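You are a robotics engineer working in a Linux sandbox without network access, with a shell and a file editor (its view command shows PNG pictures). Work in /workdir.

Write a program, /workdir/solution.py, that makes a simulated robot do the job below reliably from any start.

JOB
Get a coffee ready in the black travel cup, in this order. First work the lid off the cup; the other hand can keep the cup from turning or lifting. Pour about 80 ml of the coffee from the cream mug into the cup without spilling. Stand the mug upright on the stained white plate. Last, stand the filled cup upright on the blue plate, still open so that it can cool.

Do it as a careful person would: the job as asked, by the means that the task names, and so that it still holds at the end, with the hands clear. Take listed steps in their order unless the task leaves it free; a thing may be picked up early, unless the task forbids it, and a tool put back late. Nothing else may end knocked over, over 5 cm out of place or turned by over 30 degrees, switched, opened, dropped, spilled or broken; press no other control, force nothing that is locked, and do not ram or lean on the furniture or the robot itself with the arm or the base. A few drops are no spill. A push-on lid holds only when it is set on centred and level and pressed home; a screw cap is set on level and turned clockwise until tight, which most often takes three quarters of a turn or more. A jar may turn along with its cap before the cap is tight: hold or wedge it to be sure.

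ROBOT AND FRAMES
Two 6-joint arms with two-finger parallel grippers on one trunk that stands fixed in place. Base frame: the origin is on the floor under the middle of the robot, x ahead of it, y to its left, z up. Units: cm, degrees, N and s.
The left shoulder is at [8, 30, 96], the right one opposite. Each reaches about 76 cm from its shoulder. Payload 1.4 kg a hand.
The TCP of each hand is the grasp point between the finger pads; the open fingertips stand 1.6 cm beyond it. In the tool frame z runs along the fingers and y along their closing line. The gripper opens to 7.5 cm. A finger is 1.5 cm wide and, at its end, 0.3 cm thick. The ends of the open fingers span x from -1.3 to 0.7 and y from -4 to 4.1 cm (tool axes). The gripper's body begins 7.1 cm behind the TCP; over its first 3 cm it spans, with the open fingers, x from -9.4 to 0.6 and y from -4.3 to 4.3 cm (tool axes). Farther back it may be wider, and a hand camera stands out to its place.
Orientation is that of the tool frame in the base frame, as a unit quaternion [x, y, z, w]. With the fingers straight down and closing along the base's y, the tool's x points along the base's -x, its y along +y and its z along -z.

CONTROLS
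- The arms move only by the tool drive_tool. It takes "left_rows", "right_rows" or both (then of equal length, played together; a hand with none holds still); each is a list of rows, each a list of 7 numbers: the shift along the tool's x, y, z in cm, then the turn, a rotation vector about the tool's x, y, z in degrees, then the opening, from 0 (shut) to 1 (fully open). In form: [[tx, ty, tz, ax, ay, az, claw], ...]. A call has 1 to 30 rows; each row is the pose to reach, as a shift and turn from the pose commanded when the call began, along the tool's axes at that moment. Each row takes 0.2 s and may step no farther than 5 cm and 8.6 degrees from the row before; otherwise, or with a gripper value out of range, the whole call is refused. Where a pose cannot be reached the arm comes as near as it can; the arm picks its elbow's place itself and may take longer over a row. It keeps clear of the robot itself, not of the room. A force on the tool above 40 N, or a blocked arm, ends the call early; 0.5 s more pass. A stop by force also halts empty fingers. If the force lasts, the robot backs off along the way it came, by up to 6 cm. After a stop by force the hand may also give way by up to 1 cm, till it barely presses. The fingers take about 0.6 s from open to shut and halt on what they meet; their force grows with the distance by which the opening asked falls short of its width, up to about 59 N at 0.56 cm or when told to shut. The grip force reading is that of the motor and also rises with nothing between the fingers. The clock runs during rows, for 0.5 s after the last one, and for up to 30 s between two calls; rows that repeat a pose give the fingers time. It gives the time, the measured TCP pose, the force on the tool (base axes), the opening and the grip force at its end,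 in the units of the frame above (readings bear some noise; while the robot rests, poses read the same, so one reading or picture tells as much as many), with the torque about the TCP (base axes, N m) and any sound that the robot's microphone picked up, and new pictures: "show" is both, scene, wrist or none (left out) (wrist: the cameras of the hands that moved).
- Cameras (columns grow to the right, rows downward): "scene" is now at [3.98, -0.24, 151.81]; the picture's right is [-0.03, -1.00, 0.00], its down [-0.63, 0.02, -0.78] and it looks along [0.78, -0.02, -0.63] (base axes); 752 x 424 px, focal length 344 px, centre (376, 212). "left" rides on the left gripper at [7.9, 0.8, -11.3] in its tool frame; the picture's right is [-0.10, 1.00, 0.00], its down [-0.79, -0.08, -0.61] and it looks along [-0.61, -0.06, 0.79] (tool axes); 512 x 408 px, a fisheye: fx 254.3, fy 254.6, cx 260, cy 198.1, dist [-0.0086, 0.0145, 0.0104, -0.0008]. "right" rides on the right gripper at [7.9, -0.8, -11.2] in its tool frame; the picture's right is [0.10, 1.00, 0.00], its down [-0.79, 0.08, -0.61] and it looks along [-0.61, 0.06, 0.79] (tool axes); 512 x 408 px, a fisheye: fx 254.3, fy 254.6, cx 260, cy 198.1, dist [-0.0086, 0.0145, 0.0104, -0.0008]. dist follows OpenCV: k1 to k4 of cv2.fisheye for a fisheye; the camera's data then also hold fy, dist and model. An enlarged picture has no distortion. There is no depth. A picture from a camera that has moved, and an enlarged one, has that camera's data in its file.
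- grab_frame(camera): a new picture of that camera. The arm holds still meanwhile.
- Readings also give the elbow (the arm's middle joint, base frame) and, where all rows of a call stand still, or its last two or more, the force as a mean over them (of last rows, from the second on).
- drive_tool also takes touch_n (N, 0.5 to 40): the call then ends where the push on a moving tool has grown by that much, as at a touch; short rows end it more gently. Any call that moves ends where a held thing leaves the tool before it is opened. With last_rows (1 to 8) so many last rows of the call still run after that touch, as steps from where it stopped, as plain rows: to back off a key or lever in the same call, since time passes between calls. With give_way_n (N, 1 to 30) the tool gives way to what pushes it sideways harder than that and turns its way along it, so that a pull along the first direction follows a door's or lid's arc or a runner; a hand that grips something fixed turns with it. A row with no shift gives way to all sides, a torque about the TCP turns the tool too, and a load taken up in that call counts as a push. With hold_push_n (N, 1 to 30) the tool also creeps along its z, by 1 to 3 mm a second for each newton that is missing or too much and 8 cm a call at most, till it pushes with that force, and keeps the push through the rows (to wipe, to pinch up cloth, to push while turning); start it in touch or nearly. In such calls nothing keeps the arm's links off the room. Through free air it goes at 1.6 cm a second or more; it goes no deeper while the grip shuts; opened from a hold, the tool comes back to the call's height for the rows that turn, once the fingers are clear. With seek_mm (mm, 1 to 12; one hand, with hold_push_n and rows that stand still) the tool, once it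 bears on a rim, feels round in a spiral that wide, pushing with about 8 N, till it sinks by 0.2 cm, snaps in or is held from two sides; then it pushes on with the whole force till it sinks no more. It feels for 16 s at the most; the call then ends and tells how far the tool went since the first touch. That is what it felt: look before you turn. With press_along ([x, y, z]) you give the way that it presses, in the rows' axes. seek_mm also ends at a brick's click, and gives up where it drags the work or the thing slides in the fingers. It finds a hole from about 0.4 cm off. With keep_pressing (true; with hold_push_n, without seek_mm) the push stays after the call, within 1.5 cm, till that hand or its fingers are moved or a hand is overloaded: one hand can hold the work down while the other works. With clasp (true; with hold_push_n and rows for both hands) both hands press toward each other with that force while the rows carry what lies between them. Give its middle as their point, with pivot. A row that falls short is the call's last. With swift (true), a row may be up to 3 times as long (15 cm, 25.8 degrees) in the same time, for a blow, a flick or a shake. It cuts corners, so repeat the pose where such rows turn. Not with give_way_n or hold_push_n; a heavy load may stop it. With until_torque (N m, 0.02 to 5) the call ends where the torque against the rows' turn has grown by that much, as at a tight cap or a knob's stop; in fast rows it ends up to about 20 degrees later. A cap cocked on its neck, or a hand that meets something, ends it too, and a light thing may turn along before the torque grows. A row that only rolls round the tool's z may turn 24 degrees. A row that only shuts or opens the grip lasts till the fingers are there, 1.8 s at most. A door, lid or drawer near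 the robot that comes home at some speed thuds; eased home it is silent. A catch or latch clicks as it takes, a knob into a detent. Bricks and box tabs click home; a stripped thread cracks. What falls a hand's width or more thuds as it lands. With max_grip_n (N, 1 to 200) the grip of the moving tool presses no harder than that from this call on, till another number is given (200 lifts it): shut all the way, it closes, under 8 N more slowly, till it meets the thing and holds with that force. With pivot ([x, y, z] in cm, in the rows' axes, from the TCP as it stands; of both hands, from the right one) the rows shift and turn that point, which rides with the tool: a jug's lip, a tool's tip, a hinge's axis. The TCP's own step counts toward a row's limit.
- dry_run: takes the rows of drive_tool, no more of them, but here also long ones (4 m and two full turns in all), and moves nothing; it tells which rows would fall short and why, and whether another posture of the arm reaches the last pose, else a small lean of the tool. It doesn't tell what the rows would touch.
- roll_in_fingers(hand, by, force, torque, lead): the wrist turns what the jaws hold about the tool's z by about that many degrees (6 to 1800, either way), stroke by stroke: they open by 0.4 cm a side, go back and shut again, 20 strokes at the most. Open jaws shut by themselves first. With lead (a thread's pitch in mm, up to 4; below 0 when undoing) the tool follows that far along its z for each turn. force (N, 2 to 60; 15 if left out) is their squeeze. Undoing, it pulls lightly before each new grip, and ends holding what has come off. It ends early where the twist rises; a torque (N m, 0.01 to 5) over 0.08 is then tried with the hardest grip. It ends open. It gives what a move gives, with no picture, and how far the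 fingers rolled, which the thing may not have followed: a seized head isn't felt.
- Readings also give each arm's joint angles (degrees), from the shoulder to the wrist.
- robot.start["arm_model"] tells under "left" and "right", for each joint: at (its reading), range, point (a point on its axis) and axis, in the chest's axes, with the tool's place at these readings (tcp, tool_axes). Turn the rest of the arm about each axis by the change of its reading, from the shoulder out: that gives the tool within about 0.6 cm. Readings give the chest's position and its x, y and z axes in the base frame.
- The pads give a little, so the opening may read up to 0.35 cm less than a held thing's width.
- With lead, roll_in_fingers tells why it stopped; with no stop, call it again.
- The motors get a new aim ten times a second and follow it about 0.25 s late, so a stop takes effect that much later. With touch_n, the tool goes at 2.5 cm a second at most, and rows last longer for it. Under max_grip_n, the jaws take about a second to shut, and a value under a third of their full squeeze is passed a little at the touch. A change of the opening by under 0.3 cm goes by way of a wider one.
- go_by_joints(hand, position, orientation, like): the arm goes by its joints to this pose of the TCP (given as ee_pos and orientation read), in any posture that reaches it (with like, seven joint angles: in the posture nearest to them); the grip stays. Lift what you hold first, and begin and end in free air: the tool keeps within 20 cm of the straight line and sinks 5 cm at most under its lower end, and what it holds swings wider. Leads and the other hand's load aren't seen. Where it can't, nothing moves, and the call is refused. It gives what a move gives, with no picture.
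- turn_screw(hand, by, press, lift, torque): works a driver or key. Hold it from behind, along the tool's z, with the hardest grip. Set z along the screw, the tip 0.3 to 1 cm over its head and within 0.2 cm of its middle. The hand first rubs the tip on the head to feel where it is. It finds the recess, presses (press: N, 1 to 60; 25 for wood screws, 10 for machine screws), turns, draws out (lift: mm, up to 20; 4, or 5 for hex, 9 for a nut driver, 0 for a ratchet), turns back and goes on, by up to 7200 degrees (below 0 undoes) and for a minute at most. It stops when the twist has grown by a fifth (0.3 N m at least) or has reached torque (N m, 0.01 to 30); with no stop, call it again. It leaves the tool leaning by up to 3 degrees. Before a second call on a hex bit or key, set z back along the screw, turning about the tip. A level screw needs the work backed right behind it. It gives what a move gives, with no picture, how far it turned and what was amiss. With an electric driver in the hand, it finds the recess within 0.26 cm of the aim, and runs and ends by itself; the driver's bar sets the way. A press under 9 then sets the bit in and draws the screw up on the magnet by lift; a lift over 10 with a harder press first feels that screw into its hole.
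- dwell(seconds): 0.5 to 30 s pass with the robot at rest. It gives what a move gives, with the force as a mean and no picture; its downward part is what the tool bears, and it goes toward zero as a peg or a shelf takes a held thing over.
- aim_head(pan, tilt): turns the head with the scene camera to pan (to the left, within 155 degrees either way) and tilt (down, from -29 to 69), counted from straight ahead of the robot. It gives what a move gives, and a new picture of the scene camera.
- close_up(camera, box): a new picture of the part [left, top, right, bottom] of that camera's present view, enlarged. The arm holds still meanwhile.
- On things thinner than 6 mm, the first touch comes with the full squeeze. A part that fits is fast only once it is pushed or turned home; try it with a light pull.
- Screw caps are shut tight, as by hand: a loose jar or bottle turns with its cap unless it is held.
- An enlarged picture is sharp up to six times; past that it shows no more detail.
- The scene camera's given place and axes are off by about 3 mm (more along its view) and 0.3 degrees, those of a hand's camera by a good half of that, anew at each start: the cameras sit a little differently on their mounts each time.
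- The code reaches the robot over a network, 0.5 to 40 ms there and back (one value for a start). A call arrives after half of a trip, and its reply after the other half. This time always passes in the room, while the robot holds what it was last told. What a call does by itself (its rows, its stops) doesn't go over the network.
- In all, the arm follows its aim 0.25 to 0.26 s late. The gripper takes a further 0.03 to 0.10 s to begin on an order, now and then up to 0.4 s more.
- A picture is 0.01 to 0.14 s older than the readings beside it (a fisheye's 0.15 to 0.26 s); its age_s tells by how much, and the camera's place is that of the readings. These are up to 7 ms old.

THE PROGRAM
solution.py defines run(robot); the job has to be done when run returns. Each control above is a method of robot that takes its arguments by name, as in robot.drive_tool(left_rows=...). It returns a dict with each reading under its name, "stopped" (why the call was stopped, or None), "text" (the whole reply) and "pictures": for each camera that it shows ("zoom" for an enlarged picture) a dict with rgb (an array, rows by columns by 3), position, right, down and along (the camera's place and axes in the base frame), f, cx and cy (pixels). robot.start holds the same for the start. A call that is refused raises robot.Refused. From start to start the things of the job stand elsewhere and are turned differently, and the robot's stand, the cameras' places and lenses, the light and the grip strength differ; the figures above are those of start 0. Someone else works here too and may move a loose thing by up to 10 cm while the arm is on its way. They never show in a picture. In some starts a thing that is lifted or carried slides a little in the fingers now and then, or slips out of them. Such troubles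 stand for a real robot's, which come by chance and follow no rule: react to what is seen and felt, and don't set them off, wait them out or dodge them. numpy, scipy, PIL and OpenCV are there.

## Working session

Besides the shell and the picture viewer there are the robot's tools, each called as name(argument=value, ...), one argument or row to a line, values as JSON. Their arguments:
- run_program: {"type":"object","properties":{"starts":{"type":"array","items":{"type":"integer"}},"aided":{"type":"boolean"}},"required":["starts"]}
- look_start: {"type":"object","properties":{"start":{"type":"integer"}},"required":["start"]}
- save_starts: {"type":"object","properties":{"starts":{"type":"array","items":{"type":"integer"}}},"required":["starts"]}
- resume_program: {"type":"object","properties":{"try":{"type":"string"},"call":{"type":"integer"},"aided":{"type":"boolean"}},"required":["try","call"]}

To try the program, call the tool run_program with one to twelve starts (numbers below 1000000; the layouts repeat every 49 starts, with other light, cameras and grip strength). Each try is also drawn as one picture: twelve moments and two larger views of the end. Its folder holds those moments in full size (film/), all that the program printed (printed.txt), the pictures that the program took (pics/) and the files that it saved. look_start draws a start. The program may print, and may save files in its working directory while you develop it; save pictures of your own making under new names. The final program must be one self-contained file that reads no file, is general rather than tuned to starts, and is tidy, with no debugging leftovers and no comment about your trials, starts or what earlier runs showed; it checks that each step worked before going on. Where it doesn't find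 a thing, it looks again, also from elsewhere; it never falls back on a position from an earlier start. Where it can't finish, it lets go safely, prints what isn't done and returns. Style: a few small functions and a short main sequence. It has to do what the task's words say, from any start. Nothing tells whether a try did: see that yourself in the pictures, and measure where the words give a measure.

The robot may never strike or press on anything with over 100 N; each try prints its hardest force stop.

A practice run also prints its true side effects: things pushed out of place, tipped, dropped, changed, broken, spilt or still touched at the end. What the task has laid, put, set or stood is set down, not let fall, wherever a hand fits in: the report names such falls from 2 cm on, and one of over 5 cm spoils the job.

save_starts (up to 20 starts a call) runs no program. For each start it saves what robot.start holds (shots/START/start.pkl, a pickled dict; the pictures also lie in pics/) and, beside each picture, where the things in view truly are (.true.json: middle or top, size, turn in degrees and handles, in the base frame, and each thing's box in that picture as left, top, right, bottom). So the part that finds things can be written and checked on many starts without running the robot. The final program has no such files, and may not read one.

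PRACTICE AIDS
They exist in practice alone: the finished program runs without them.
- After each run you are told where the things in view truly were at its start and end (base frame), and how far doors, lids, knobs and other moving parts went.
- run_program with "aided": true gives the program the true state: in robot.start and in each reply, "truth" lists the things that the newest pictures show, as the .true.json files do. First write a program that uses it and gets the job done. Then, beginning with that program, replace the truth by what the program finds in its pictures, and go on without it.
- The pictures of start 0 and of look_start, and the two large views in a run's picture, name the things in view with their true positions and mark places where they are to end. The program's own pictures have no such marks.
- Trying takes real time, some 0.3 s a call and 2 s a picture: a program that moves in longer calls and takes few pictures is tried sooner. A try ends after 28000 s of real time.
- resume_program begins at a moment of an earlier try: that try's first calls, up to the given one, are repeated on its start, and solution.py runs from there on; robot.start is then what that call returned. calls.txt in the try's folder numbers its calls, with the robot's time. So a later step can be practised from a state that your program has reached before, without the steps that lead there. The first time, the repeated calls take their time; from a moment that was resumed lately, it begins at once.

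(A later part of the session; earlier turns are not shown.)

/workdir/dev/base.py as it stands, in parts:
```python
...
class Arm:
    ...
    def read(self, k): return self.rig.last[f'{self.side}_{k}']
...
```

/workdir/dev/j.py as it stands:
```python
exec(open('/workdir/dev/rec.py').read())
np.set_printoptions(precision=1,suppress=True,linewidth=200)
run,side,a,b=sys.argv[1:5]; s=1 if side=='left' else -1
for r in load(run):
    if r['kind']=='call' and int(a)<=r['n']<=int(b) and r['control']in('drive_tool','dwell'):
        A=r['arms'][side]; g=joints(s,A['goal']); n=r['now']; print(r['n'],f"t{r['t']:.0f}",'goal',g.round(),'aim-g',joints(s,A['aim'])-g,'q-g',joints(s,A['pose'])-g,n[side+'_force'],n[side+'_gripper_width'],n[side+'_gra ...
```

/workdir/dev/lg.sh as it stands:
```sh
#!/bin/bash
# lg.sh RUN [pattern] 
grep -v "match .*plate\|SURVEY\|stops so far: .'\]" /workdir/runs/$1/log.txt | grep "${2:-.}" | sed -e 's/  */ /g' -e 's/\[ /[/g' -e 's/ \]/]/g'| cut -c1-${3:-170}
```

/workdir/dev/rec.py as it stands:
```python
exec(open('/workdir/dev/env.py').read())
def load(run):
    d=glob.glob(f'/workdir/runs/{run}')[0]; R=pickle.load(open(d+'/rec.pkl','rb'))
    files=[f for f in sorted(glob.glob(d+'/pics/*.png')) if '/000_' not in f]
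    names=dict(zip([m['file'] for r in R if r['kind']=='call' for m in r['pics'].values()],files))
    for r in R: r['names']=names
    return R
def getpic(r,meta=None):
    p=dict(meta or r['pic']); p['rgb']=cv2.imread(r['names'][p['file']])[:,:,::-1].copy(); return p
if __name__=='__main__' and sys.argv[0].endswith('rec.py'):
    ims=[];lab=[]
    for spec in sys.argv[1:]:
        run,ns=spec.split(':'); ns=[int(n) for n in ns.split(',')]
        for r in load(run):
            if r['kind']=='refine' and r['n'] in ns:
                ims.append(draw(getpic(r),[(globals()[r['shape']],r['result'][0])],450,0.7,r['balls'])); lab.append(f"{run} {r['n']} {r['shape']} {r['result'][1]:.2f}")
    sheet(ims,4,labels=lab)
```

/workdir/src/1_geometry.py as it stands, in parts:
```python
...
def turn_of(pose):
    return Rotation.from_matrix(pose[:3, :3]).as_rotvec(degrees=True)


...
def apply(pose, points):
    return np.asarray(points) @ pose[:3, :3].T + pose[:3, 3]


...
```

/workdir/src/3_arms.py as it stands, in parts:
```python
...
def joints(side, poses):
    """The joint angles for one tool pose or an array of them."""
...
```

```bash
cd /workdir && sed -n 160,172p runs/025_start14/calls.txt | cut -c1-220; ls runs/025_start14/film; python3 dev/j.py 025_start14 left 162 170
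```

```text
160 273.3 s drive_tool
161 274.2 s drive_tool
162 275.1 s drive_tool
163 276.8 s drive_tool
164 278.9 s drive_tool
165 280.4 s dwell
166 280.4 s grab_frame
167 283.2 s drive_tool
168 283.9 s drive_tool
169 285.9 s dwell
170 287.4 s drive_tool
171 288.2 s drive_tool
172 289.7 s drive_tool
00_0s.png
01_26s.png
02_56s.png
03_80s.png
04_108s.png
05_136s.png
06_156s.png
07_196s.png
08_247s.png
09_300s.png
10_317s.png
11_322s.png
162 t275 goal [-18.  35.  79.  17.  -6.   5.] aim-g [ 0.  -0.3  0.1 -0.3  0.1  0.1] q-g [ 0.1  0.  -0.  -0.2 -0.3  0.2] [-0.4, -0.4, -0.2] 5.28 0.2
163 t277 goal [-18.  35.  79.  17.  -6.   5.] aim-g [ 0.  -0.3  0.1 -0.3  0.1  0.1] q-g [ 0.2  0.  -0.  -0.3 -0.2  0.1] [0.4, -0.4, -0.4] 1.38 58.7
164 t279 goal [-18.  34.  71.  25.  -6.   5.] aim-g [ 0.  -1.2 -0.9 -5.3 -0.4 -0. ] q-g [-0.  -0.2  0.9 -0.3 -0.1 -0.2] [3.5, 0.1, -0.5] 1.38 58.7
165 t280 goal [-18.  34.  71.  25.  -6.   5.] aim-g [ 0.  -1.2 -0.9 -5.3 -0.4 -0. ] q-g [ 0.1 -0.2  1.  -0.2 -0.  -0.2] [1.0, 0.0, -1.9] 1.38 58.9
167 t283 goal [-30.  29.  77.  24.   6.  -5.] aim-g [-0.  -1.2 -0.9 -5.3  0.4 -0. ] q-g [ 0.2 -1.6 -0.8 -5.5  0.3 -0.2] [-1.6, 1.5, 0.4] 0.01 45.5
168 t284 goal [-30.  29.  70.  31.   6.  -5.] aim-g [ 0.   0.6 -0.4  0.4  0.   0. ] q-g [  0.2  -1.7   6.  -12.1   0.3  -0.3] [1.9, 0.1, 1.1] 0.01 45.0
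169 t286 goal [-30.  29.  70.  31.   6.  -5.] aim-g [ 0.   0.6 -0.4  0.4  0.   0. ] q-g [  0.2  -1.7   6.1 -12.2   0.3  -0.3] [1.0, -0.8, 0.7] 0.01 45.2
170 t287 goal [-30.  28.  69.  26.   6.  -5.] aim-g [ 0.   0.5 -0.4  0.4  0.  -0. ] q-g [-0.  -0.2  1.4 -1.1  0.1  0. ] [-3.2, 2.6, -2.1] 0.01 45.7
```

View /workdir/runs/025_start14/film.png

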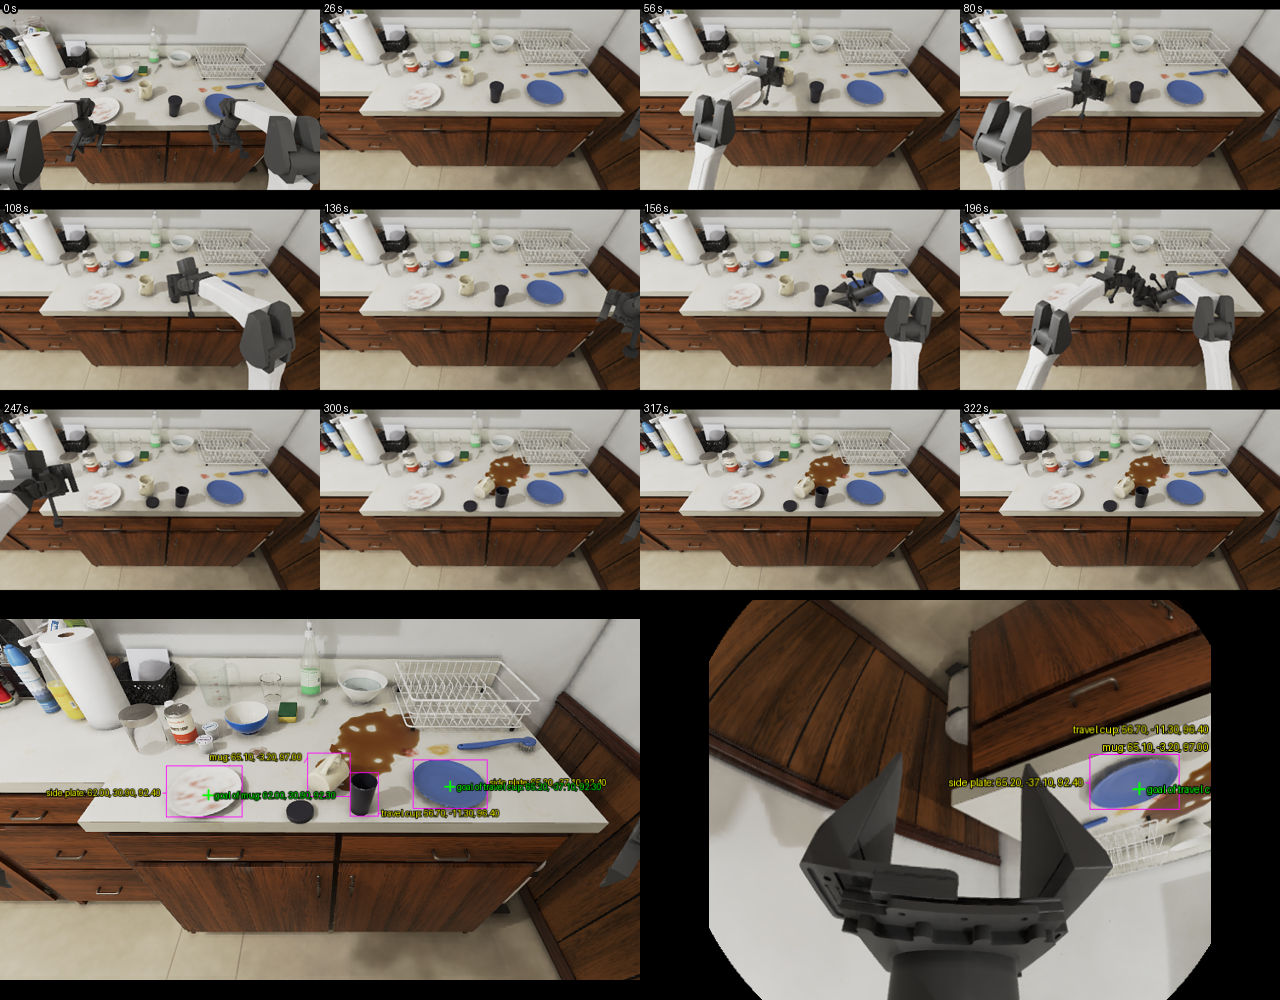

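```bash
cd /workdir && dev/lg.sh 025_start10 "TAKE\|taken\|hang\|gauge\|SETB\|note\|stroke\|carried" 170; echo; dev/lg.sh 025_start16 "TAKE\|taken\|hang\|gauge\|SETB\|note\|stroke\|carried" 170
```

```text
[11] TAKE mug BY_RIM 1 h14/d25 (58.6,5.1,0.0;-96) > (54.2,8.0,0.0;-175) q [-32. 30. 81. 13. 41. -24.]
[24] taken w 0.48 off [-0.15 -0.19 -0.05] trim [0.2 0.1 0.5 -0.6 0.3 0.5] q3 82.0
[26] carried left mug w 0.48 goal (54.2,8.0,4.6;-175) read (54.0,7.7,4.6;-175) 
[40] TAKE mug BY_RIM 1 h-11/d35 (55.3,6.3,0.0;-161) > (56.2,8.0,0.0;170) q [-25. 23. 87. 16. 11. -8.]
[53] taken w 0.75 off [-0.1 -0.11 0.01] trim [-0.3 0.1 0.1 -0.1 0.1 0.1] q3 87.0
[55] carried left mug w 0.68 goal (56.3,8.0,4.6;170) read (56.2,8.1,4.3;170) 
[69] TAKE cup BY_WAIST -1 h92/d46 (46.2,-7.9,0.0;0) > None q [10. 32. 87. 54. 43. 101.]
[83] taken w 5.75 off [-0.03 -0.06 0.04] trim [-0.5 0.5 0.4 -0.4 0.1 0.3] q3 85.0
[83] TAKE cup BY_LID 1 h-85/d25 (46.2,-7.9,0.0;0) > None q [-32. 30. 79. 19. -46. 29.]
[94] taken w 7.11 off [-0.08 0.03 -0.09] trim [0. 0. 0. 0. 0. 0.] q3 79.0
[95] note ['heard: pop']
[106] carried left lid w 7.11 goal (41.9,3.0,5.0;35) read (41.9,3.2,4.9;35) 
[121] TAKE mug BY_HANDLE 1 h-1/d43 (58.1,6.8,0.0;179) > None q [-33. 23. 91. 23. 23. -23.]
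[134] taken w 1.39 off [-0.07 0.01 -0.04] trim [-0.2 -0. 0.3 -0.4 0.1 -0.1] q3 90.0
[137] hang [-0.5 0.2 4.2] 17.8 0.99 read (59.5,6.3,6.7;179) true [57.4 6.5 92.4] yaw -179.0 tilt 13 foot -0.2
[140] hang [-0.3 -0.1 0.3] 14.6 0.88 read (58.3,6.9,7.5;179) true [56.6 6.9 97.6] yaw -179.0 tilt 17 foot 4.5
[140] carried left mug w 1.43 goal (58.1,6.8,7.5;179) read (58.3,6.9,7.5;179) 
[155] TAKE mug BY_HANDLE 1 h0/d38 (58.2,6.1,0.0;-180) > None q [-35. 23. 96. 16. 27. -24.]
[168] taken w 1.38 off [-0.3 -0. 0.07] trim [-0.3 -0.1 0.1 0.3 -0.3 -0.1] q3 91.0
[171] hang [-0.3 0.1 0.4] 0.4 0.99 read (58.7,6.3,4.2;-180) true [58.4 6.2 95.2] yaw -178.0 tilt 1 foot 3.6
[174] hang [-0.3 0.1 0.3] 1.2 0.99 read (53.1,2.3,4.7;142) true [52.9 2.3 95.5] yaw 144.0 tilt 2 foot 3.8
[174] carried left mug w 1.38 goal (52.8,2.2,4.6;142) read (53.1,2.3,4.7;142) 
[178] gauge ml 101.4 tilt 38 37.1 lip d [0.09 -0.1 -0.61] turn [1. -2.4 0.] true tilt 37
[181] gauge ml 117.4 tilt 48 47.6 lip d [0.34 0.06 -0.02] turn [0.4 -1.4 -0.] true tilt 48
[184] gauge ml 116.8 tilt 52 51.8 lip d [0.4 0.12 -0.42] turn [0.2 -0.3 -0.] true tilt 52
[187] gauge ml 113.3 tilt 52 51.6 lip d [-0.22 0.15 -0.13] turn [0.4 -0.5 0.] true tilt 52
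[188] stroke [52. 116.8 80.] peak 83.0
[192] gauge ml 35.6 tilt 59 59.9 lip d [-0.18 0.41 0.77] turn [-0.9 -1.1 -0.] true tilt 59
[195] gauge ml 32.8 tilt 59 60.9 lip d [0.29 0.03 -0.15] turn [-1.9 0.7 -0.] true tilt 59
[199] hang [-0.4 -0. 0.4] 0.7 1.0 read (53.3,2.5,6.1;142) true [53. 2.4 96.8] yaw 144.0 tilt 3 foot 5.0
[202] hang [-0.3 0. 0.4] 1.9 0.97 read (48.8,24.9,5.5;-180) true [48.5 24.9 96.5] yaw -178.0 tilt 2 foot 4.8
[202] carried left mug w 1.38 goal (48.4,24.7,5.3;180) read (48.8,24.9,5.5;-180) 
[218] TAKE cup BY_TOP -1 h-30/d40 (45.3,-7.4,0.0;0) > (52.2,-38.8,0.7;0) q [43. 26. 77. 58. -47. 64.]
[229] taken w 6.33 off [-0.07 -0.04 0.04] trim [0. 0. 0. 0. 0. 0.] q3 67.0
[231] carried right cup w 6.33 goal (52.2,-38.8,5.0;-0) read (52.3,-38.9,5.2;0) 

[10] TAKE cup BY_TOP -1 h-30/d40 (52.5,-15.4,0.0;0) > (41.6,-9.0,0.0;0) q [28. 25. 79. 43. -40. 46.]
[22] taken w 7.02 off [0.12 0.16 0.05] trim [-0.3 0.5 0.2 -0.4 -0.5 -0.2] q3 76.0
[24] carried right cup w 7.02 goal (41.6,-9.0,4.2;0) read (41.4,-8.6,4.4;1) 
[39] TAKE cup BY_WAIST -1 h98/d46 (41.0,-8.8,0.0;0) > None q [10. 26. 96. 57. 44. 93.]
[52] taken w 5.7 off [-0.17 -0.12 -0.02] trim [0.2 -0.2 0.3 0.1 0.1 -0.1] q3 95.0
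[52] TAKE cup BY_LID 1 h-60/d35 (41.0,-8.8,0.0;0) > None q [-45. 18. 92. 17. -13. 9.]
[65] taken w 7.05 off [0.06 0.02 0.07] trim [0.3 0.3 0. 0. 0.2 -0.1] q3 90.0
[67] note ['heard: pop']
[78] carried left lid w 7.05 goal (41.6,13.5,5.0;11) read (41.5,13.7,4.7;11) 
[93] TAKE mug BY_HANDLE 1 h-6/d30 (48.4,3.0,0.0;174) > None q [-48. 5. 121. 3. 35. -24.]
[106] taken w 1.39 off [-0.11 -0.01 -0.01] trim [-0.1 0.2 -0.1 0.2 0.1 -0.3] q3 115.0
[109] hang [-0.1 0.2 0.3] 0 1.0 read (48.7,2.8,4.5;174) true [48.8 2.7 95.7] yaw 178.0 tilt 0 foot 4.2
[112] hang [-0.1 0.2 0.2] 1.0 0.99 read (48.6,0.0,4.9;137) true [47.9 0.2 95.4] yaw 142.0 tilt 3 foot 3.6
[112] carried left mug w 1.39 goal (48.4,0.2,4.6;137) read (48.6,0.0,4.9;137) 
[116] gauge ml 89.7 tilt 38 33.8 lip d [-0.24 0.3 -1.67] turn [4.2 0.3 0.] true tilt 33
[117] note ['stopped in row 8 (left hand): the arm was blocked; the commanded pose is now the measured one']
[122] hang [-0.2 0. 0.] 5.9 1.0 read (48.3,0.3,4.6;137) true [47.5 0.3 94.9] yaw 141.0 tilt 9 foot 2.5
[125] hang [-0.1 0. 0.5] 1.9 1.0 read (48.2,3.2,4.1;175) true [48.4 2.8 95.] yaw 178.0 tilt 6 foot 2.8
[125] carried left mug w 1.39 goal (48.4,3.0,5.5;174) read (48.2,3.2,4.1;175) 
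[140] TAKE mug BY_RIM 1 h-2/d40 (48.9,2.4,0.0;178) > (56.0,11.0,0.0;-175) q [-36. 19. 88. 29. 25. -23.]
[153] taken w 0.69 off [-0.07 -0.03 0.04] trim [-0. 0.4 0. -0.4 0.2 0.] q3 86.0
[155] carried left mug w 0.69 goal (56.0,11.0,4.6;-175) read (56.0,10.8,4.7;-175) 
[170] TAKE mug BY_HANDLE 1 h8/d38 (56.4,10.5,0.0;-172) > None q [-34. 18. 102. 17. 32. -29.]
[182] taken w 1.38 off [-0.07 0.02 0.05] trim [-0.2 -0.1 -0.4 0.6 0. -0.2] q3 97.0
[185] hang [0.4 0.1 0.1] 0.7 0.94 read (56.6,10.6,3.7;-172) true [56.8 10.4 94.7] yaw -169.0 tilt 2 foot 3.0
[188] hang [0.3 0.1 -0.1] 6.9 0.99 read (48.7,0.1,4.5;137) true [48.3 0.5 94.5] yaw 141.0 tilt 8 foot 2.2
[188] carried left mug w 1.36 goal (48.4,0.2,4.7;137) read (48.7,0.1,4.5;137) 
[192] gauge ml 84.9 tilt 38 33.7 lip d [-0.3 0.09 -2.03] turn [4.6 -5. 0.] true tilt 34
[195] gauge ml 118.7 tilt 48 47.2 lip d [0.43 -0.05 -1.07] turn [1. -5.1 0.] true tilt 47
[198] gauge ml 119.9 tilt 52 52.1 lip d [0.18 0.33 -0.26] turn [-0.1 -0.8 -0.] true tilt 52
[201] gauge ml 117.5 tilt 52 51.4 lip d [0.09 0.22 -0.2] turn [0.6 -0.1 -0.] true tilt 51
[202] stroke [52. 118.7 80.] peak 82.5
[206] gauge ml 40.3 tilt 59 58.8 lip d [-0.36 0.26 0.19] turn [0.2 -1. -0.] true tilt 59
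[209] gauge ml 38.9 tilt 59 60.4 lip d [0.4 0.05 -0.27] turn [-1.4 0.2 -0.] true tilt 59
[213] hang [0.2 0. -0.] 8.1 0.99 read (48.7,0.3,5.9;137) true [48.3 0.5 95.8] yaw 140.0 tilt 11 foot 3.2
[216] hang [0.3 0. 0.1] 9.6 0.92 read (45.9,30.7,6.0;-170) true [46. 30. 96.] yaw -167.0 tilt 14 foot 3.2
[216] carried left mug w 1.36 goal (46.0,30.6,6.5;-170) read (45.9,30.7,6.0;-170) 
[232] TAKE cup BY_TOP -1 h-20/d40 (40.1,-8.7,0.0;0) > (57.5,-34.5,0.7;0) q [46. 9. 99. 45. -44. 55.]
[247] taken w 6.36 off [-0.02 -0.07 -0.08] trim [0.6 -0.1 0.1 0.9 -0. 0.9] q3 96.0
[249] carried right cup w 6.36 goal (57.5,-34.5,4.9;-0) read (58.0,-34.6,5.2;0) 
```

```bash
cd /workdir && python3 dev/j.py 025_start16 left 106 122; cat > /tmp/lag.py <<'E'
import pickle,sys,numpy as np
sys.path.insert(0,'/workdir')
np.set_printoptions(precision=1,suppress=True)
src=''.join(open(f'/workdir/src/{f}').read() for f in ['1_geometry.py','2_vision.py','3_arms.py'])
exec(src)
for run in sys.argv[1:]:
    R=pickle.load(open(f'/workdir/runs/{run}/rec.pkl','rb'))
    out=[]
    for r in R:
        if r['kind']=='call' and r['control']=='drive_tool':
            a=r['arms']['left']
            if a['weight']>3:
                out.append(f"{r['n']}:{norm((a['aim']-a['pose'])[:3,3]):.1f}/{norm(turn_of(inv(a['aim'])@a['pose'])):.0f}")
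    print(run,*out)
E
python3 /tmp/lag.py 025_start16 025_start0 025_start10 025_start14 020_start16
```

```text
106 t187 goal [-50.   6. 115.   9.  36. -26.] aim-g [ 0.1  0.8 -0.1 -0.2 -0.3 -0. ] q-g [ 0.   0.  -0.2  0.2  0.  -0.1] [-1.7, 1.1, 0.8] 1.39 59.9
107 t189 goal [-50.   4. 108.  18.  36. -26.] aim-g [-0.  -0.7 -0.8 -4.6  2.3  0. ] q-g [ 0.   0.1 -0.7 -0.3  0.   0.3] [-1.3, 2.3, -4.3] 1.39 59.8
108 t190 goal [-50.   4. 108.  18.  36. -26.] aim-g [-0.  -0.7 -0.8 -4.6  2.3  0. ] q-g [ 0.1  0.1 -0.7 -0.2 -0.1  0.4] [-0.8, 1.0, -3.0] 1.39 60.6
110 t194 goal [-33.  -3. 115.   9.  -9.   6.] aim-g [ 0.  -0.8 -1.  -6.1 -0.5  0. ] q-g [-0.2 -0.1 -0.1 -0.6  0.3  0.2] [3.0, -2.6, -1.2] 1.39 60.0
111 t195 goal [-33.  -3. 115.   9.  -9.   6.] aim-g [ 0.  -0.8 -1.  -6.1 -0.5  0. ] q-g [-0.2  0.  -0.2 -0.4  0.3  0.2] [0.7, -0.3, -2.8] 1.39 60.2
114 t201 goal [-29.  11. 104.   2. -28.  57.] aim-g [ 0.  -1.  -1.  -6.  -1.2  0.2] q-g [-0.1 -0.1 -0.3 -0.5  0.1 -0.2] [-1.8, 2.4, -3.1] 1.39 59.7
115 t203 goal [-29.  11. 104.   2. -28.  57.] aim-g [ 0.  -1.  -1.  -6.  -1.2  0.2] q-g [-0.  -0.1 -0.1 -0.4 -0.  -0.1] [0.8, -0.2, -2.2] 1.39 59.6
117 t205 goal [-31.   9. 108.  -7. -27.  67.] aim-g [ 0.  -1.  -1.  -6.5 -0.9  0.3] q-g [-0.2  0.9  1.   5.8  1.2 -0.2] [0.4, 0.4, -1.3] 1.39 60.0
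118 t207 goal [-31.   9. 108.  -7. -27.  67.] aim-g [ 0.  -1.  -1.  -6.5 -0.9  0.3] q-g [-0.1  1.   0.8  6.   0.9 -0. ] [0.4, -0.7, -2.6] 1.39 60.1
119 t209 goal [-30.  10. 101.   2. -29.  63.] aim-g [-0.  -1.  -1.  -6.2 -1.1  0.2] q-g [-0.1  0.8  0.7 -0.   0.5 -0.1] [2.4, -0.7, -1.0] 1.39 60.4
120 t213 goal [-33.  -3. 112.  12.  -9.   6.] aim-g [ 0.  -0.8 -1.  -6.1 -0.5  0. ] q-g [-0.2  1.   0.7 -0.3  0.6 -0.4] [1.2, -1.7, -0.4] 1.39 60.2
121 t214 goal [-33.  -3. 112.  12.  -9.   6.] aim-g [ 0.  -0.8 -1.  -6.1 -0.5  0. ] q-g [-0.2  0.9  0.8 -0.3  0.6 -0.4] [-0.1, -1.2, -1.7] 1.39 60.1
025_start16 107:2.3/6 110:3.5/7 114:3.5/7 117:8.4/16 119:5.5/10 120:4.9/9 123:3.9/8 126:2.0/4 154:2.3/5 155:2.3/5 156:2.3/5 183:2.9/6 186:3.5/7 190:4.1/7 193:4.5/8 196:4.4/8 199:4.4/8 203:3.6/7 204:3.6/6 207:3.4/6 210:3.1/6 211:2.6/5 214:2.6/5 218:0.1/0
025_start0 26:0.5/1 52:2.5/6 53:2.8/5 54:2.5/4 167:3.2/6 170:3.9/7 174:4.6/8 177:5.1/8 180:5.8/9 183:5.0/9 187:3.7/6 188:4.6/8 191:3.8/7 194:3.5/6 195:3.5/6 198:2.3/5 202:1.0/2
025_start10 25:3.0/7 26:1.9/4 27:1.3/2 54:2.8/6 55:2.7/5 56:1.7/3 135:0.5/2 138:2.5/5 141:0.7/2 169:2.7/6 172:3.3/7 176:3.8/7 179:4.2/8 182:4.8/9 185:5.0/9 189:3.1/6 190:3.6/7 193:3.5/7 196:2.9/6 197:2.6/5 200:2.1/5 204:1.9/4
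025_start14 29:5.9/10 32:6.4/11 33:4.6/8 36:4.3/8 164:4.3/8 167:0.5/1
020_start16 103:4.1/8 106:4.9/9 109:4.7/9 110:4.4/9 112:5.5/11 113:5.9/11 115:6.4/11 116:6.0/11 118:6.3/10 119:9.6/19 120:7.2/12 121:6.5/12 124:5.4/10 126:3.5/7 157:6.2/11 160:6.5/12 163:6.7/12 164:6.5/12 166:7.0/13 167:7.7/14 169:12.0/22 170:7.2/13 171:6.1/11 174:5.4/10 176:3.7/8
```

```bash
cd /workdir && cat > dev/lag.py <<'E'
import pickle,sys,numpy as np
np.set_printoptions(precision=1,suppress=True)
exec(''.join(open(f'/workdir/src/{f}').read() for f in ['1_geometry.py','2_vision.py','3_arms.py']))
for run in sys.argv[1:]:
    R=pickle.load(open(f'/workdir/runs/{run}/rec.pkl','rb'))
    print(run)
    for r in R:
        if r['kind']=='call' and r['truth']:
            a=r['arms']['left']
            t=[t for t in r['truth'] if t['name']=='mug']
            if a['weight']>3 and t and t[0]['tilt']>20:
                c=np.array(t[0]['centre'])
                d=apply(a['pose']@a['load'],[1.8,0,4.73])-c
                lag=(a['aim']-a['pose'])[:3,3]
                print(' ',r['n'],'tilt',t[0]['tilt'],'read lag',lag,'mug read-true',d,'sum',norm(lag+d).round(1),'q',joints(1,a['pose']).round())
E
python3 dev/lag.py 025_start16 020_start16 025_start0 025_start10; ls runs | tr '\n' ' '; cat dev/mkres.py
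```

```text
025_start16
  114 tilt 33 read lag [ 0.8 -0.8  3.4] mug read-true [-0.8 -1.   2.3] sum 6.0 q [-29.  11. 104.   2. -28.  56.]
  115 tilt 33 read lag [ 0.8 -0.8  3.6] mug read-true [-0.8 -0.9  2.3] sum 6.1 q [-29.  11. 104.   2. -28.  57.]
  116 tilt 33 read lag [ 0.8 -0.8  3.6] mug read-true [-0.8 -0.9  2.3] sum 6.1 q [-29.  11. 104.   2. -28.  57.]
  117 tilt 42 read lag [ 1.7 -1.5  8.1] mug read-true [-0.8 -1.1  2.3] sum 10.8 q [-31.  10. 109.  -1. -26.  66.]
  118 tilt 42 read lag [ 1.7 -1.5  8.1] mug read-true [-0.8 -1.1  2.3] sum 10.8 q [-31.  10. 109.  -1. -26.  67.]
  119 tilt 40 read lag [ 0.7 -0.8  5.4] mug read-true [-0.9 -0.9  2.4] sum 8.0 q [-30.  11. 102.   2. -29.  63.]
  190 tilt 34 read lag [ 1.  -1.1  3.8] mug read-true [-1.  -0.4  2.5] sum 6.5 q [-31.  14.  99.   9. -20.  57.]
  191 tilt 34 read lag [ 1.  -1.2  4. ] mug read-true [-0.9 -0.5  2.5] sum 6.7 q [-31.  14.  99.   9. -20.  57.]
  192 tilt 34 read lag [ 1.  -1.2  4. ] mug read-true [-0.9 -0.5  2.5] sum 6.7 q [-31.  14.  99.   9. -20.  57.]
  193 tilt 47 read lag [ 0.5 -0.9  4.3] mug read-true [-1.3 -0.2  2.6] sum 7.1 q [-30.  13. 105.  -7. -25.  67.]
  194 tilt 47 read lag [ 0.5 -0.9  4.3] mug read-true [-1.3 -0.2  2.6] sum 7.1 q [-30.  13. 105.  -7. -25.  67.]
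  195 tilt 47 read lag [ 0.5 -0.9  4.3] mug read-true [-1.3 -0.2  2.6] sum 7.1 q [-30.  13. 105.  -7. -25.  67.]
  196 tilt 52 read lag [ 0.2 -0.8  4.3] mug read-true [-1.4 -0.1  2.5] sum 7.0 q [-28.  13. 109. -15. -30.  69.]
  197 tilt 52 read lag [ 0.2 -0.8  4.4] mug read-true [-1.4 -0.1  2.6] sum 7.1 q [-28.  13. 109. -15. -30.  70.]
  198 tilt 52 read lag [ 0.2 -0.8  4.4] mug read-true [-1.4 -0.1  2.6] sum 7.1 q [-28.  13. 109. -15. -30.  70.]
  199 tilt 52 read lag [ 0.3 -0.6  4.3] mug read-true [-1.6 -0.1  2.5] sum 7.0 q [-28.  14. 108. -15. -30.  69.]
  200 tilt 51 read lag [ 0.3 -0.7  4.4] mug read-true [-1.6 -0.   2.5] sum 7.1 q [-28.  14. 108. -15. -30.  69.]
  201 tilt 51 read lag [ 0.3 -0.7  4.4] mug read-true [-1.6 -0.   2.5] sum 7.1 q [-28.  14. 108. -15. -30.  69.]
  202 tilt 51 read lag [ 0.3 -0.7  4.4] mug read-true [-1.6 -0.   2.5] sum 7.1 q [-28.  14. 108. -15. -30.  69.]
  203 tilt 52 read lag [ 0.2 -0.7  3.5] mug read-true [-1.5  0.   2.5] sum 6.1 q [-28.  14. 109. -16. -30.  70.]
  204 tilt 59 read lag [ 0.1 -0.5  3.6] mug read-true [-1.7 -0.1  2.4] sum 6.3 q [-29.  13. 113. -23. -28.  74.]
  205 tilt 59 read lag [ 0.1 -0.6  3.6] mug read-true [-1.6 -0.1  2.4] sum 6.3 q [-29.  13. 113. -23. -28.  74.]
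  206 tilt 59 read lag [ 0.1 -0.6  3.6] mug read-true [-1.6 -0.1  2.4] sum 6.3 q [-29.  13. 113. -23. -28.  74.]
  207 tilt 59 read lag [ 0.  -0.5  3.4] mug read-true [-1.6  0.1  2.4] sum 6.0 q [-28.  15. 112. -25. -30.  74.]
  208 tilt 59 read lag [ 0.  -0.5  3.4] mug read-true [-1.7  0.1  2.4] sum 6.0 q [-28.  15. 112. -25. -30.  74.]
  209 tilt 59 read lag [ 0.  -0.5  3.4] mug read-true [-1.7  0.1  2.4] sum 6.0 q [-28.  15. 112. -25. -30.  74.]
  210 tilt 41 read lag [ 0.3 -0.7  3. ] mug read-true [-1.3  0.   2.5] sum 5.7 q [-27.  16. 100.  -4. -33.  63.]
020_start16
  109 tilt 28 read lag [ 1.1 -0.8  4.5] mug read-true [-0.6 -0.6  2.2] sum 6.8 q [-30.  10.  99.   8. -24.  49.]
  110 tilt 33 read lag [ 0.7 -1.   4.2] mug read-true [-0.7 -0.7  2.1] sum 6.6 q [-30.  10. 100.   6. -27.  56.]
  111 tilt 33 read lag [ 0.7 -1.   4.2] mug read-true [-0.7 -0.7  2.1] sum 6.6 q [-30.  10. 100.   6. -27.  56.]
  112 tilt 40 read lag [ 0.4 -0.8  5.5] mug read-true [-0.9 -0.8  2.3] sum 7.9 q [-32.  10. 105.   0. -27.  62.]
  113 tilt 46 read lag [ 0.4 -0.7  5.8] mug read-true [-0.9 -0.7  2.4] sum 8.4 q [-34.   6. 112.  -8. -23.  65.]
  114 tilt 46 read lag [ 0.4 -0.7  5.8] mug read-true [-0.9 -0.7  2.4] sum 8.4 q [-34.   6. 112.  -8. -23.  65.]
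  115 tilt 46 read lag [ 0.7 -0.7  6.3] mug read-true [-0.8 -0.5  2.4] sum 8.8 q [-32.   6. 112.  -8. -27.  65.]
  116 tilt 51 read lag [ 0.1 -0.5  6. ] mug read-true [-1.  -0.6  2.4] sum 8.5 q [-33.   5. 116. -14. -25.  68.]
  117 tilt 51 read lag [ 0.1 -0.5  6. ] mug read-true [-1.  -0.6  2.4] sum 8.5 q [-33.   5. 116. -14. -25.  68.]
  118 tilt 47 read lag [ 0.2 -0.5  6.2] mug read-true [-0.9 -0.6  2.4] sum 8.7 q [-33.   5. 111.  -7. -26.  66.]
  119 tilt 47 read lag [ 0.9 -1.2  9.5] mug read-true [-0.9 -0.8  2.3] sum 11.9 q [-35.   3. 117.  -7. -23.  68.]
  120 tilt 43 read lag [ 0.5 -0.8  7.1] mug read-true [-0.7 -0.5  2.2] sum 9.4 q [-32.   7. 105.   0. -28.  64.]
  163 tilt 27 read lag [ 1.2 -1.1  6.5] mug read-true [-0.5 -0.8  2.6] sum 9.4 q [-32.   3. 109.   5. -24.  47.]
  164 tilt 32 read lag [ 0.9 -1.2  6.3] mug read-true [-0.7 -1.   2.7] sum 9.3 q [-33.   3. 109.   4. -26.  54.]
  165 tilt 32 read lag [ 0.9 -1.2  6.3] mug read-true [-0.7 -1.   2.7] sum 9.3 q [-33.   3. 109.   4. -26.  54.]
  166 tilt 41 read lag [ 0.3 -0.8  6.9] mug read-true [-1.  -0.9  2.7] sum 9.8 q [-33.   3. 112.  -4. -31.  61.]
  167 tilt 46 read lag [ 0.2 -0.6  7.7] mug read-true [-1.1 -0.9  2.8] sum 10.6 q [-36.   0. 118. -10. -28.  64.]
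  168 tilt 46 read lag [ 0.2 -0.6  7.7] mug read-true [-1.1 -0.9  2.8] sum 10.6 q [-36.   0. 118. -10. -28.  64.]
  169 tilt 40 read lag [ 1.3 -1.3 11.9] mug read-true [-0.8 -0.9  2.6] sum 14.7 q [-35.   1. 119.  -4. -29.  64.]
  170 tilt 43 read lag [ 0.4 -0.8  7.2] mug read-true [-0.9 -0.6  2.7] sum 9.9 q [-32.   2. 112.  -5. -33.  62.]
025_start0
  174 tilt 38 read lag [ 1.2 -0.5  4.4] mug read-true [ 0.9 -0.5 -0.6] sum 4.4 q [-27.  44.  54.  22.  -6.  49.]
  175 tilt 38 read lag [ 1.2 -0.7  4.4] mug read-true [ 0.9 -0.4 -0.5] sum 4.5 q [-27.  44.  54.  22.  -6.  49.]
  176 tilt 38 read lag [ 1.2 -0.7  4.4] mug read-true [ 0.9 -0.4 -0.5] sum 4.5 q [-27.  44.  54.  22.  -6.  49.]
  177 tilt 47 read lag [ 0.9 -0.6  4.9] mug read-true [ 0.9 -0.5 -0.6] sum 4.8 q [-27.  42.  63.  11.  -5.  58.]
  178 tilt 47 read lag [ 0.9 -0.6  4.9] mug read-true [ 0.9 -0.4 -0.6] sum 4.8 q [-27.  42.  63.  11.  -5.  58.]
  179 tilt 47 read lag [ 0.9 -0.6  4.9] mug read-true [ 0.9 -0.4 -0.6] sum 4.8 q [-27.  42.  63.  11.  -5.  58.]
  180 tilt 51 read lag [ 0.7 -0.5  5.7] mug read-true [ 1.  -0.4 -0.5] sum 5.5 q [-28.  41.  67.   5.  -3.  61.]
  181 tilt 51 read lag [ 0.8 -0.5  5.7] mug read-true [ 1.  -0.4 -0.5] sum 5.5 q [-28.  41.  67.   5.  -3.  61.]
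  182 tilt 51 read lag [ 0.8 -0.5  5.7] mug read-true [ 1.  -0.4 -0.5] sum 5.5 q [-28.  41.  67.   5.  -3.  61.]
  183 tilt 52 read lag [ 1.  -0.5  4.9] mug read-true [ 1.1 -0.2 -0.6] sum 4.8 q [-27.  42.  66.   5.  -3.  61.]
  184 tilt 52 read lag [ 1.  -0.5  5. ] mug read-true [ 1.1 -0.3 -0.6] sum 4.9 q [-27.  42.  66.   5.  -3.  61.]
  185 tilt 52 read lag [ 1.  -0.5  5. ] mug read-true [ 1.1 -0.3 -0.6] sum 4.9 q [-27.  42.  66.   5.  -3.  61.]
  186 tilt 52 read lag [ 1.  -0.5  5. ] mug read-true [ 1.1 -0.3 -0.6] sum 4.9 q [-27.  42.  66.   5.  -3.  61.]
  187 tilt 52 read lag [ 0.7 -0.4  3.6] mug read-true [ 0.9 -0.3 -0.6] sum 3.5 q [-27.  42.  66.   5.  -4.  61.]
  188 tilt 58 read lag [ 0.5 -0.5  4.5] mug read-true [ 1.  -0.3 -0.6] sum 4.2 q [-28.  41.  71.  -3.  -1.  66.]
  189 tilt 58 read lag [ 0.5 -0.4  4.6] mug read-true [ 1.  -0.4 -0.6] sum 4.3 q [-28.  41.  71.  -3.  -1.  65.]
  190 tilt 58 read lag [ 0.5 -0.4  4.6] mug read-true [ 1.  -0.4 -0.6] sum 4.3 q [-28.  41.  71.  -3.  -1.  65.]
  191 tilt 57 read lag [ 0.7 -0.2  3.8] mug read-true [ 1.1 -0.3 -0.6] sum 3.6 q [-28.  41.  70.  -2.  -2.  64.]
  192 tilt 57 read lag [ 0.7 -0.2  3.8] mug read-true [ 1.1 -0.3 -0.6] sum 3.7 q [-28.  41.  70.  -2.  -2.  64.]
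  193 tilt 57 read lag [ 0.7 -0.2  3.8] mug read-true [ 1.1 -0.3 -0.6] sum 3.7 q [-28.  41.  70.  -2.  -2.  64.]
  194 tilt 40 read lag [ 1.  -0.5  3.3] mug read-true [ 0.9 -0.3 -0.6] sum 3.4 q [-26.  45.  53.  20.  -9.  53.]
025_start10
  176 tilt 37 read lag [ 0.8 -1.1  3.6] mug read-true [-0.1 -0.6  1.2] sum 5.1 q [-27.  23.  86.  13. -19.  57.]
  177 tilt 37 read lag [ 0.8 -1.1  3.7] mug read-true [-0.1 -0.6  1.1] sum 5.2 q [-27.  23.  86.  13. -19.  57.]
  178 tilt 37 read lag [ 0.8 -1.1  3.7] mug read-true [-0.1 -0.6  1.1] sum 5.2 q [-27.  23.  86.  13. -19.  57.]
  179 tilt 48 read lag [ 0.5 -0.9  4.1] mug read-true [-0.3 -0.5  1.2] sum 5.5 q [-27.  22.  91.   1. -21.  65.]
  180 tilt 48 read lag [ 0.5 -0.8  4.2] mug read-true [-0.3 -0.6  1.2] sum 5.5 q [-27.  22.  91.   1. -21.  65.]
  181 tilt 48 read lag [ 0.5 -0.8  4.2] mug read-true [-0.3 -0.6  1.2] sum 5.5 q [-27.  22.  91.   1. -21.  65.]
  182 tilt 52 read lag [ 0.5 -0.8  4.7] mug read-true [-0.4 -0.6  1.1] sum 6.0 q [-27.  21.  95.  -5. -21.  67.]
  183 tilt 52 read lag [ 0.5 -0.8  4.7] mug read-true [-0.4 -0.6  1.2] sum 6.1 q [-27.  21.  95.  -5. -21.  67.]
  184 tilt 52 read lag [ 0.5 -0.8  4.7] mug read-true [-0.4 -0.6  1.2] sum 6.1 q [-27.  21.  95.  -5. -21.  67.]
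  185 tilt 52 read lag [ 0.5 -0.8  4.9] mug read-true [-0.5 -0.6  1.2] sum 6.3 q [-27.  21.  96.  -5. -22.  68.]
  186 tilt 52 read lag [ 0.5 -0.8  4.9] mug read-true [-0.5 -0.6  1.2] sum 6.3 q [-27.  21.  96.  -5. -22.  68.]
  187 tilt 52 read lag [ 0.5 -0.8  4.9] mug read-true [-0.5 -0.6  1.2] sum 6.3 q [-27.  21.  96.  -5. -22.  68.]
  188 tilt 52 read lag [ 0.5 -0.8  4.9] mug read-true [-0.5 -0.6  1.2] sum 6.3 q [-27.  21.  96.  -5. -22.  68.]
  189 tilt 53 read lag [ 0.3 -0.8  3. ] mug read-true [-0.4 -0.5  1.1] sum 4.3 q [-26.  22.  94.  -5. -22.  68.]
  190 tilt 59 read lag [ 0.2 -0.7  3.5] mug read-true [-0.6 -0.7  1.1] sum 4.8 q [-27.  21.  99. -13. -20.  72.]
  191 tilt 59 read lag [ 0.2 -0.7  3.5] mug read-true [-0.5 -0.7  1.1] sum 4.8 q [-27.  21.  99. -13. -20.  72.]
  192 tilt 59 read lag [ 0.2 -0.7  3.5] mug read-true [-0.5 -0.7  1.1] sum 4.8 q [-27.  21.  99. -13. -20.  72.]
  193 tilt 59 read lag [ 0.3 -0.7  3.4] mug read-true [-0.5 -0.5  1.1] sum 4.6 q [-27.  23.  99. -14. -21.  71.]
  194 tilt 59 read lag [ 0.3 -0.7  3.4] mug read-true [-0.5 -0.5  1.1] sum 4.6 q [-27.  23.  99. -14. -21.  71.]
  195 tilt 59 read lag [ 0.3 -0.7  3.4] mug read-true [-0.5 -0.5  1.1] sum 4.6 q [-27.  23.  99. -14. -21.  71.]
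  196 tilt 40 read lag [ 0.6 -0.8  2.8] mug read-true [-0.3 -0.5  1.3] sum 4.3 q [-25.  26.  84.   9. -26.  61.]
002_start0 003_start5 004_start5 005_start5 006_start5 007_start5 008_start5 009_start5 010_start5 011_start5 012_start5 013_start5 014_start0 014_start11 014_start12 014_start2 014_start4 014_start7 015_start10 015_start13 015_start14 015_start15 015_start16 015_start18 015_start3 015_start6 015_start8 016_start16 017_start14 017_start16 017_start5 017_start8 018_start14 018_start16 018_start65 018_start8 019_start16 019_start65 019_start8 020_start0 020_start10 020_start14 020_start16 020_start5 020_start7 021_start16 022_start16 023_start16 024_start14 025_start0 025_start10 025_start14 025_start16 """mkres.py RUN N body.py : solution.py that restores the rig of call N and runs _body(rig)."""
exec(open('/workdir/dev/rec.py').read())
run,N,body=sys.argv[1],int(sys.argv[2]),sys.argv[3]
R=[r for r in pickle.load(open(f'/workdir/runs/{run}/rec.pkl','rb')) if r['kind']=='call']
r=[x for x in R if x['n']==N][0]; nx=[x for x in R if x['n']==N+1][0]; wide=[x for x in R if x['n']<=N and x['control']=='aim_head'][-1]['pics']['scene']
L=lambda v: v.tolist() if isinstance(v,np.ndarray) else {k:L(x) for k,x in v.items()} if isinstance(v,dict) else float(v) if isinstance(v,np.floating) else v
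os.system('/workdir/dev/build.sh '+(sys.argv[4] if len(sys.argv)>4 else ''))
open('/workdir/solution.py','a').write(f'''
def _run(robot):
    rig = Rig(robot); _RIG[:] = [rig]
    A = lambda v: np.array(v) if isinstance(v, list) else v
    for arm in rig.arms.values():
        for k, v in {L(r['arms'])}[arm.name].items(): k == 'pose' or setattr(arm, k, A(v))
    rig.room = Room({r['edge']}, {{k: A(v) for k, v in {L(nx['room'])}.items()}})
    rig.wide = {{k: A(v) for k, v in {L(wide)}.items()}}; rig.wide['rgb'] = np.zeros((424, 752, 3), np.uint8)
    for arm in rig.arms.values(): arm.claw = 0 if rig.now[arm.name + '_grasp_force'] > 20 else 1; arm.weight_at = apply(arm.load, [0, 0, 4]) if arm.load is not None else arm.weight_at
    _body(rig)
'''+open(body).read())
```

```bash
cd /workdir && grep -h "blocked" runs/020_start16/log.txt | cut -c1-110; for r in 021 022 023; do echo == $r; cut -c1-150 runs/${r}_start16/log.txt | head -32; done; ls dev | tr '\n' ' '
```

```text
[119] note ['stops so far: 1', 'stopped in row 11 (left hand): the arm was blocked; the commanded pose is now 
[169] note ['stops so far: 2', 'stopped in row 2 (left hand): the arm was blocked; the commanded pose is now t
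== 021
[0] Traceback (most recent call last):
  File "solution.py", line 1227, in run
    _run(robot)
    ~~~~^^^^^^^
  File "solution.py", line 1239, in _run
    for k, v in {'left': {'goal': [[0.6459208022993995, 0.6035719808352069, 0.4674261236896842, 46.30149491408393], [0.550284146954346, 0.056270053095
                                                                                                                                                      
AttributeError: property 'pose' of 'Arm' object has no setter

[0] END real 0 sim 184.9
== 022
[0] every row is in reach
[1] ok up lag 0.9 0.9 q [ 0.1  0.4  0.9 -0.6  0.3 -0.3]
[1] == 41.4 -9.1 6 95
[2] ok to lag 0.9 0.9 q [ 0.1  0.4  0.8 -0.5  0.3 -0.3]
[3] ok back lag 0.9 0.9 q [ 0.1  0.5  0.7 -0.5  0.3 -0.3]
[4] ok fwd8 lag 0.5 1.2 q [ 0.2  0.6 -0.4  0.7 -0.4 -0.4]
[5] ok back lag 0.3 0.7 q [-0.1 -0.6  0.5 -0.4  0.4  0.3]
[6] ok fwd20 lag 0.5 1.0 q [ 0.3  0.5 -0.4  0.6 -0.4 -0.4]
[7] ok back lag 0.4 0.9 q [ 0.1 -0.7  0.7 -0.8 -0.1  0.3]
[8] ok fwd0 lag 0.6 1.2 q [ 0.4  0.5 -0.2  0.5 -0.5 -0.5]
[9] ok still lag 0.6 1.2 q [ 0.4  0.5 -0.2  0.7 -0.6 -0.4]
[10] ok slowup lag 0.5 0.6 q [ 0.2  0.3  0.8 -1.  -0.5 -0.4]
[11] ok up lag 0.1 0.5 q [ 0.2 -0.2  0.6 -0.7 -0.3 -0.5]
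[11] == 37.8 -9.5 6 95
[12] ok to lag 0.5 0.5 q [ 0.1  0.7 -0.2 -0.1  0.1  0.3]
[13] ok back lag 0.5 0.5 q [ 0.1  0.7 -0.1 -0.1  0.1  0.3]
[14] ok fwd8 lag 0.6 0.8 q [ 0.1  0.8 -0.3  0.1 -0.1 -0.3]
[15] ok back lag 0.2 0.6 q [ 0.  -0.6  0.9 -0.7  0.2  0.3]
[16] ok fwd20 lag 0.6 0.9 q [ 0.2  0.6  0.1 -0.1 -0.4 -0.5]
[17] ok back lag 0.3 1.0 q [-0.3 -0.6  0.8 -0.9  0.6  0.4]
[18] ok fwd0 lag 0.4 0.9 q [ 0.3  0.5 -0.3  0.5 -0.5 -0.3]
[19] ok still lag 0.5 0.9 q [ 0.2  0.5 -0.3  0.6 -0.4 -0.2]
[20] ok slowup lag 0.4 0.3 q [ 0.2  0.4  0.4 -0.6 -0.4 -0.2]
[21] ok up lag 0.4 0.3 q [ 0.3 -0.1  0.8 -0.6 -0.4 -0.2]
[21] == 41.4 -9.1 6 115
[22] ok to lag 0.3 0.4 q [ 0.3 -0.1 -0.3  0.1 -0.6  0.2]
[23] ok back lag 0.4 0.4 q [ 0.3 -0.1 -0.3  0.1 -0.6  0.2]
[24] ok fwd8 lag 0.6 1.0 q [ 0.3  0.9 -0.6  0.7 -0.5 -0.2]
[25] ok back lag 0.2 0.4 q [-0.1 -0.3  0.4 -0.4  0.4  0.3]
[26] ok fwd20 lag 0.6 1.0 q [ 0.2  0.7 -0.3  0.7 -0.4 -0.2]
[27] ok back lag 0.3 0.5 q [-0.4 -0.6  0.6 -0.5  0.5  0.3]
[28] ok fwd0 lag 0.5 0.7 q [-0.   0.7 -0.2  0.2  0.2 -0.3]
== 023
[0] every row is in reach
[1] ok up lag 6.2 10.3 q [0.1 2.1 2.5 5.6 1.  0.1]
[1] == 41.4 -9.1 6 95
[2] ok to lag 6.2 10.2 q [0.1 2.2 2.4 5.6 0.8 0.1]
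[3] ok back lag 6.2 10.2 q [0.1 2.3 2.4 5.6 0.8 0.1]
[4] note ['stopped in row 11 (left hand): the arm was blocked; the commanded pose is now the measured one']
[4] STOP fwd8 11 stopped in row 11 (left hand): the arm was blocked; the commanded pose is now the measured one before lag 6.2 10.2 q [0.1 2.3 2.4 5.6
[5] ok back lag 6.6 11.6 q [-0.3  1.7  2.8  7.1  1.9  0.3]
[6] note ['stopped in row 23 (left hand): the arm was blocked; the commanded pose is now the measured one']
[6] STOP fwd20 23 stopped in row 23 (left hand): the arm was blocked; the commanded pose is now the measured one before lag 6.6 11.6 q [-0.3  1.7  2.8
[7] ok back lag 6.7 11.5 q [-0.2  1.8  2.8  6.8  2.1 -0. ]
[8] ok fwd0 lag 7.4 13.1 q [ 0.3  2.9  1.8  8.1  1.2 -0.5]
[9] note ['stopped in row 20 (left hand): the arm was blocked; the commanded pose is now the measured one']
[9] STOP still 20 stopped in row 20 (left hand): the arm was blocked; the commanded pose is now the measured one before lag 7.4 13.1 q [ 0.3  2.9  1.8
[10] ok slowup lag 6.3 10.8 q [ 0.1  1.9  2.8  6.   0.8 -0.1]
[11] ok up lag 6.2 10.7 q [ 0.1  1.8  2.9  5.9  0.9 -0.1]
[11] == 37.8 -9.5 6 95
[12] ok to lag 6.8 12.5 q [ 0.6  3.3  1.1  8.   0.6 -0. ]
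[13] ok back lag 6.9 12.6 q [0.6 3.4 0.9 8.3 0.6 0.1]
[14] note ['stopped in row 11 (left hand): the arm was blocked; the commanded pose is now the measured one']
[14] STOP fwd8 11 stopped in row 11 (left hand): the arm was blocked; the commanded pose is now the measured one before lag 6.9 12.6 q [0.6 3.4 0.9 8.
[15] ok back lag 8.0 14.0 q [-0.3  2.2  3.2  8.7  1.5  0.6]
[16] note ['stopped in row 23 (left hand): the arm was blocked; the commanded pose is now the measured one']
[16] STOP fwd20 23 stopped in row 23 (left hand): the arm was blocked; the commanded pose is now the measured one before lag 8.0 14.0 q [-0.3  2.2  3.
[17] ok back lag 9.4 17.3 q [ 0.2  3.   2.8 11.6  1.3  0.4]
[18] ok fwd0 lag 9.7 18.3 q [ 0.3  3.8  1.8 12.4  0.7 -0.6]
[19] ok still lag 9.7 18.3 q [ 0.3  3.7  1.9 12.4  0.7 -0.6]
[20] ok slowup lag 9.7 17.9 q [ 0.1  3.7  2.5 11.5  0.8 -0.7]
[21] ok up lag 9.4 17.2 q [ 0.1  3.4  2.5 11.1  0.8 -0.7]
[21] == 41.4 -9.1 6 115
[22] ok to lag 9.1 17.3 q [ 0.3  3.2  2.1 12.  -0.4 -0.6]
[23] ok back lag 9.1 17.3 q [ 0.3  3.2  2.1 12.  -0.4 -0.6]
a1.py a2.py a3.py a4.py a5.py a6.py a7.py base.py build.sh c1.py draw.py e1.py e2.py e3.py e4.py e5.py e6.py e7.py e8.py ed.py env.py f1.py fit.py fr.py g1.py g2.py g3.py h1.py h2.py h3.py hooks.py j.py lag.py layouts.py lg.sh mk7.sh mk8.sh mkres.py mont.py mot.py p1.py p2.py p3.py pic.py rec.py v1.py v2.py v3.py v4.py v5.py w1.py x1.py x2.py 
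```

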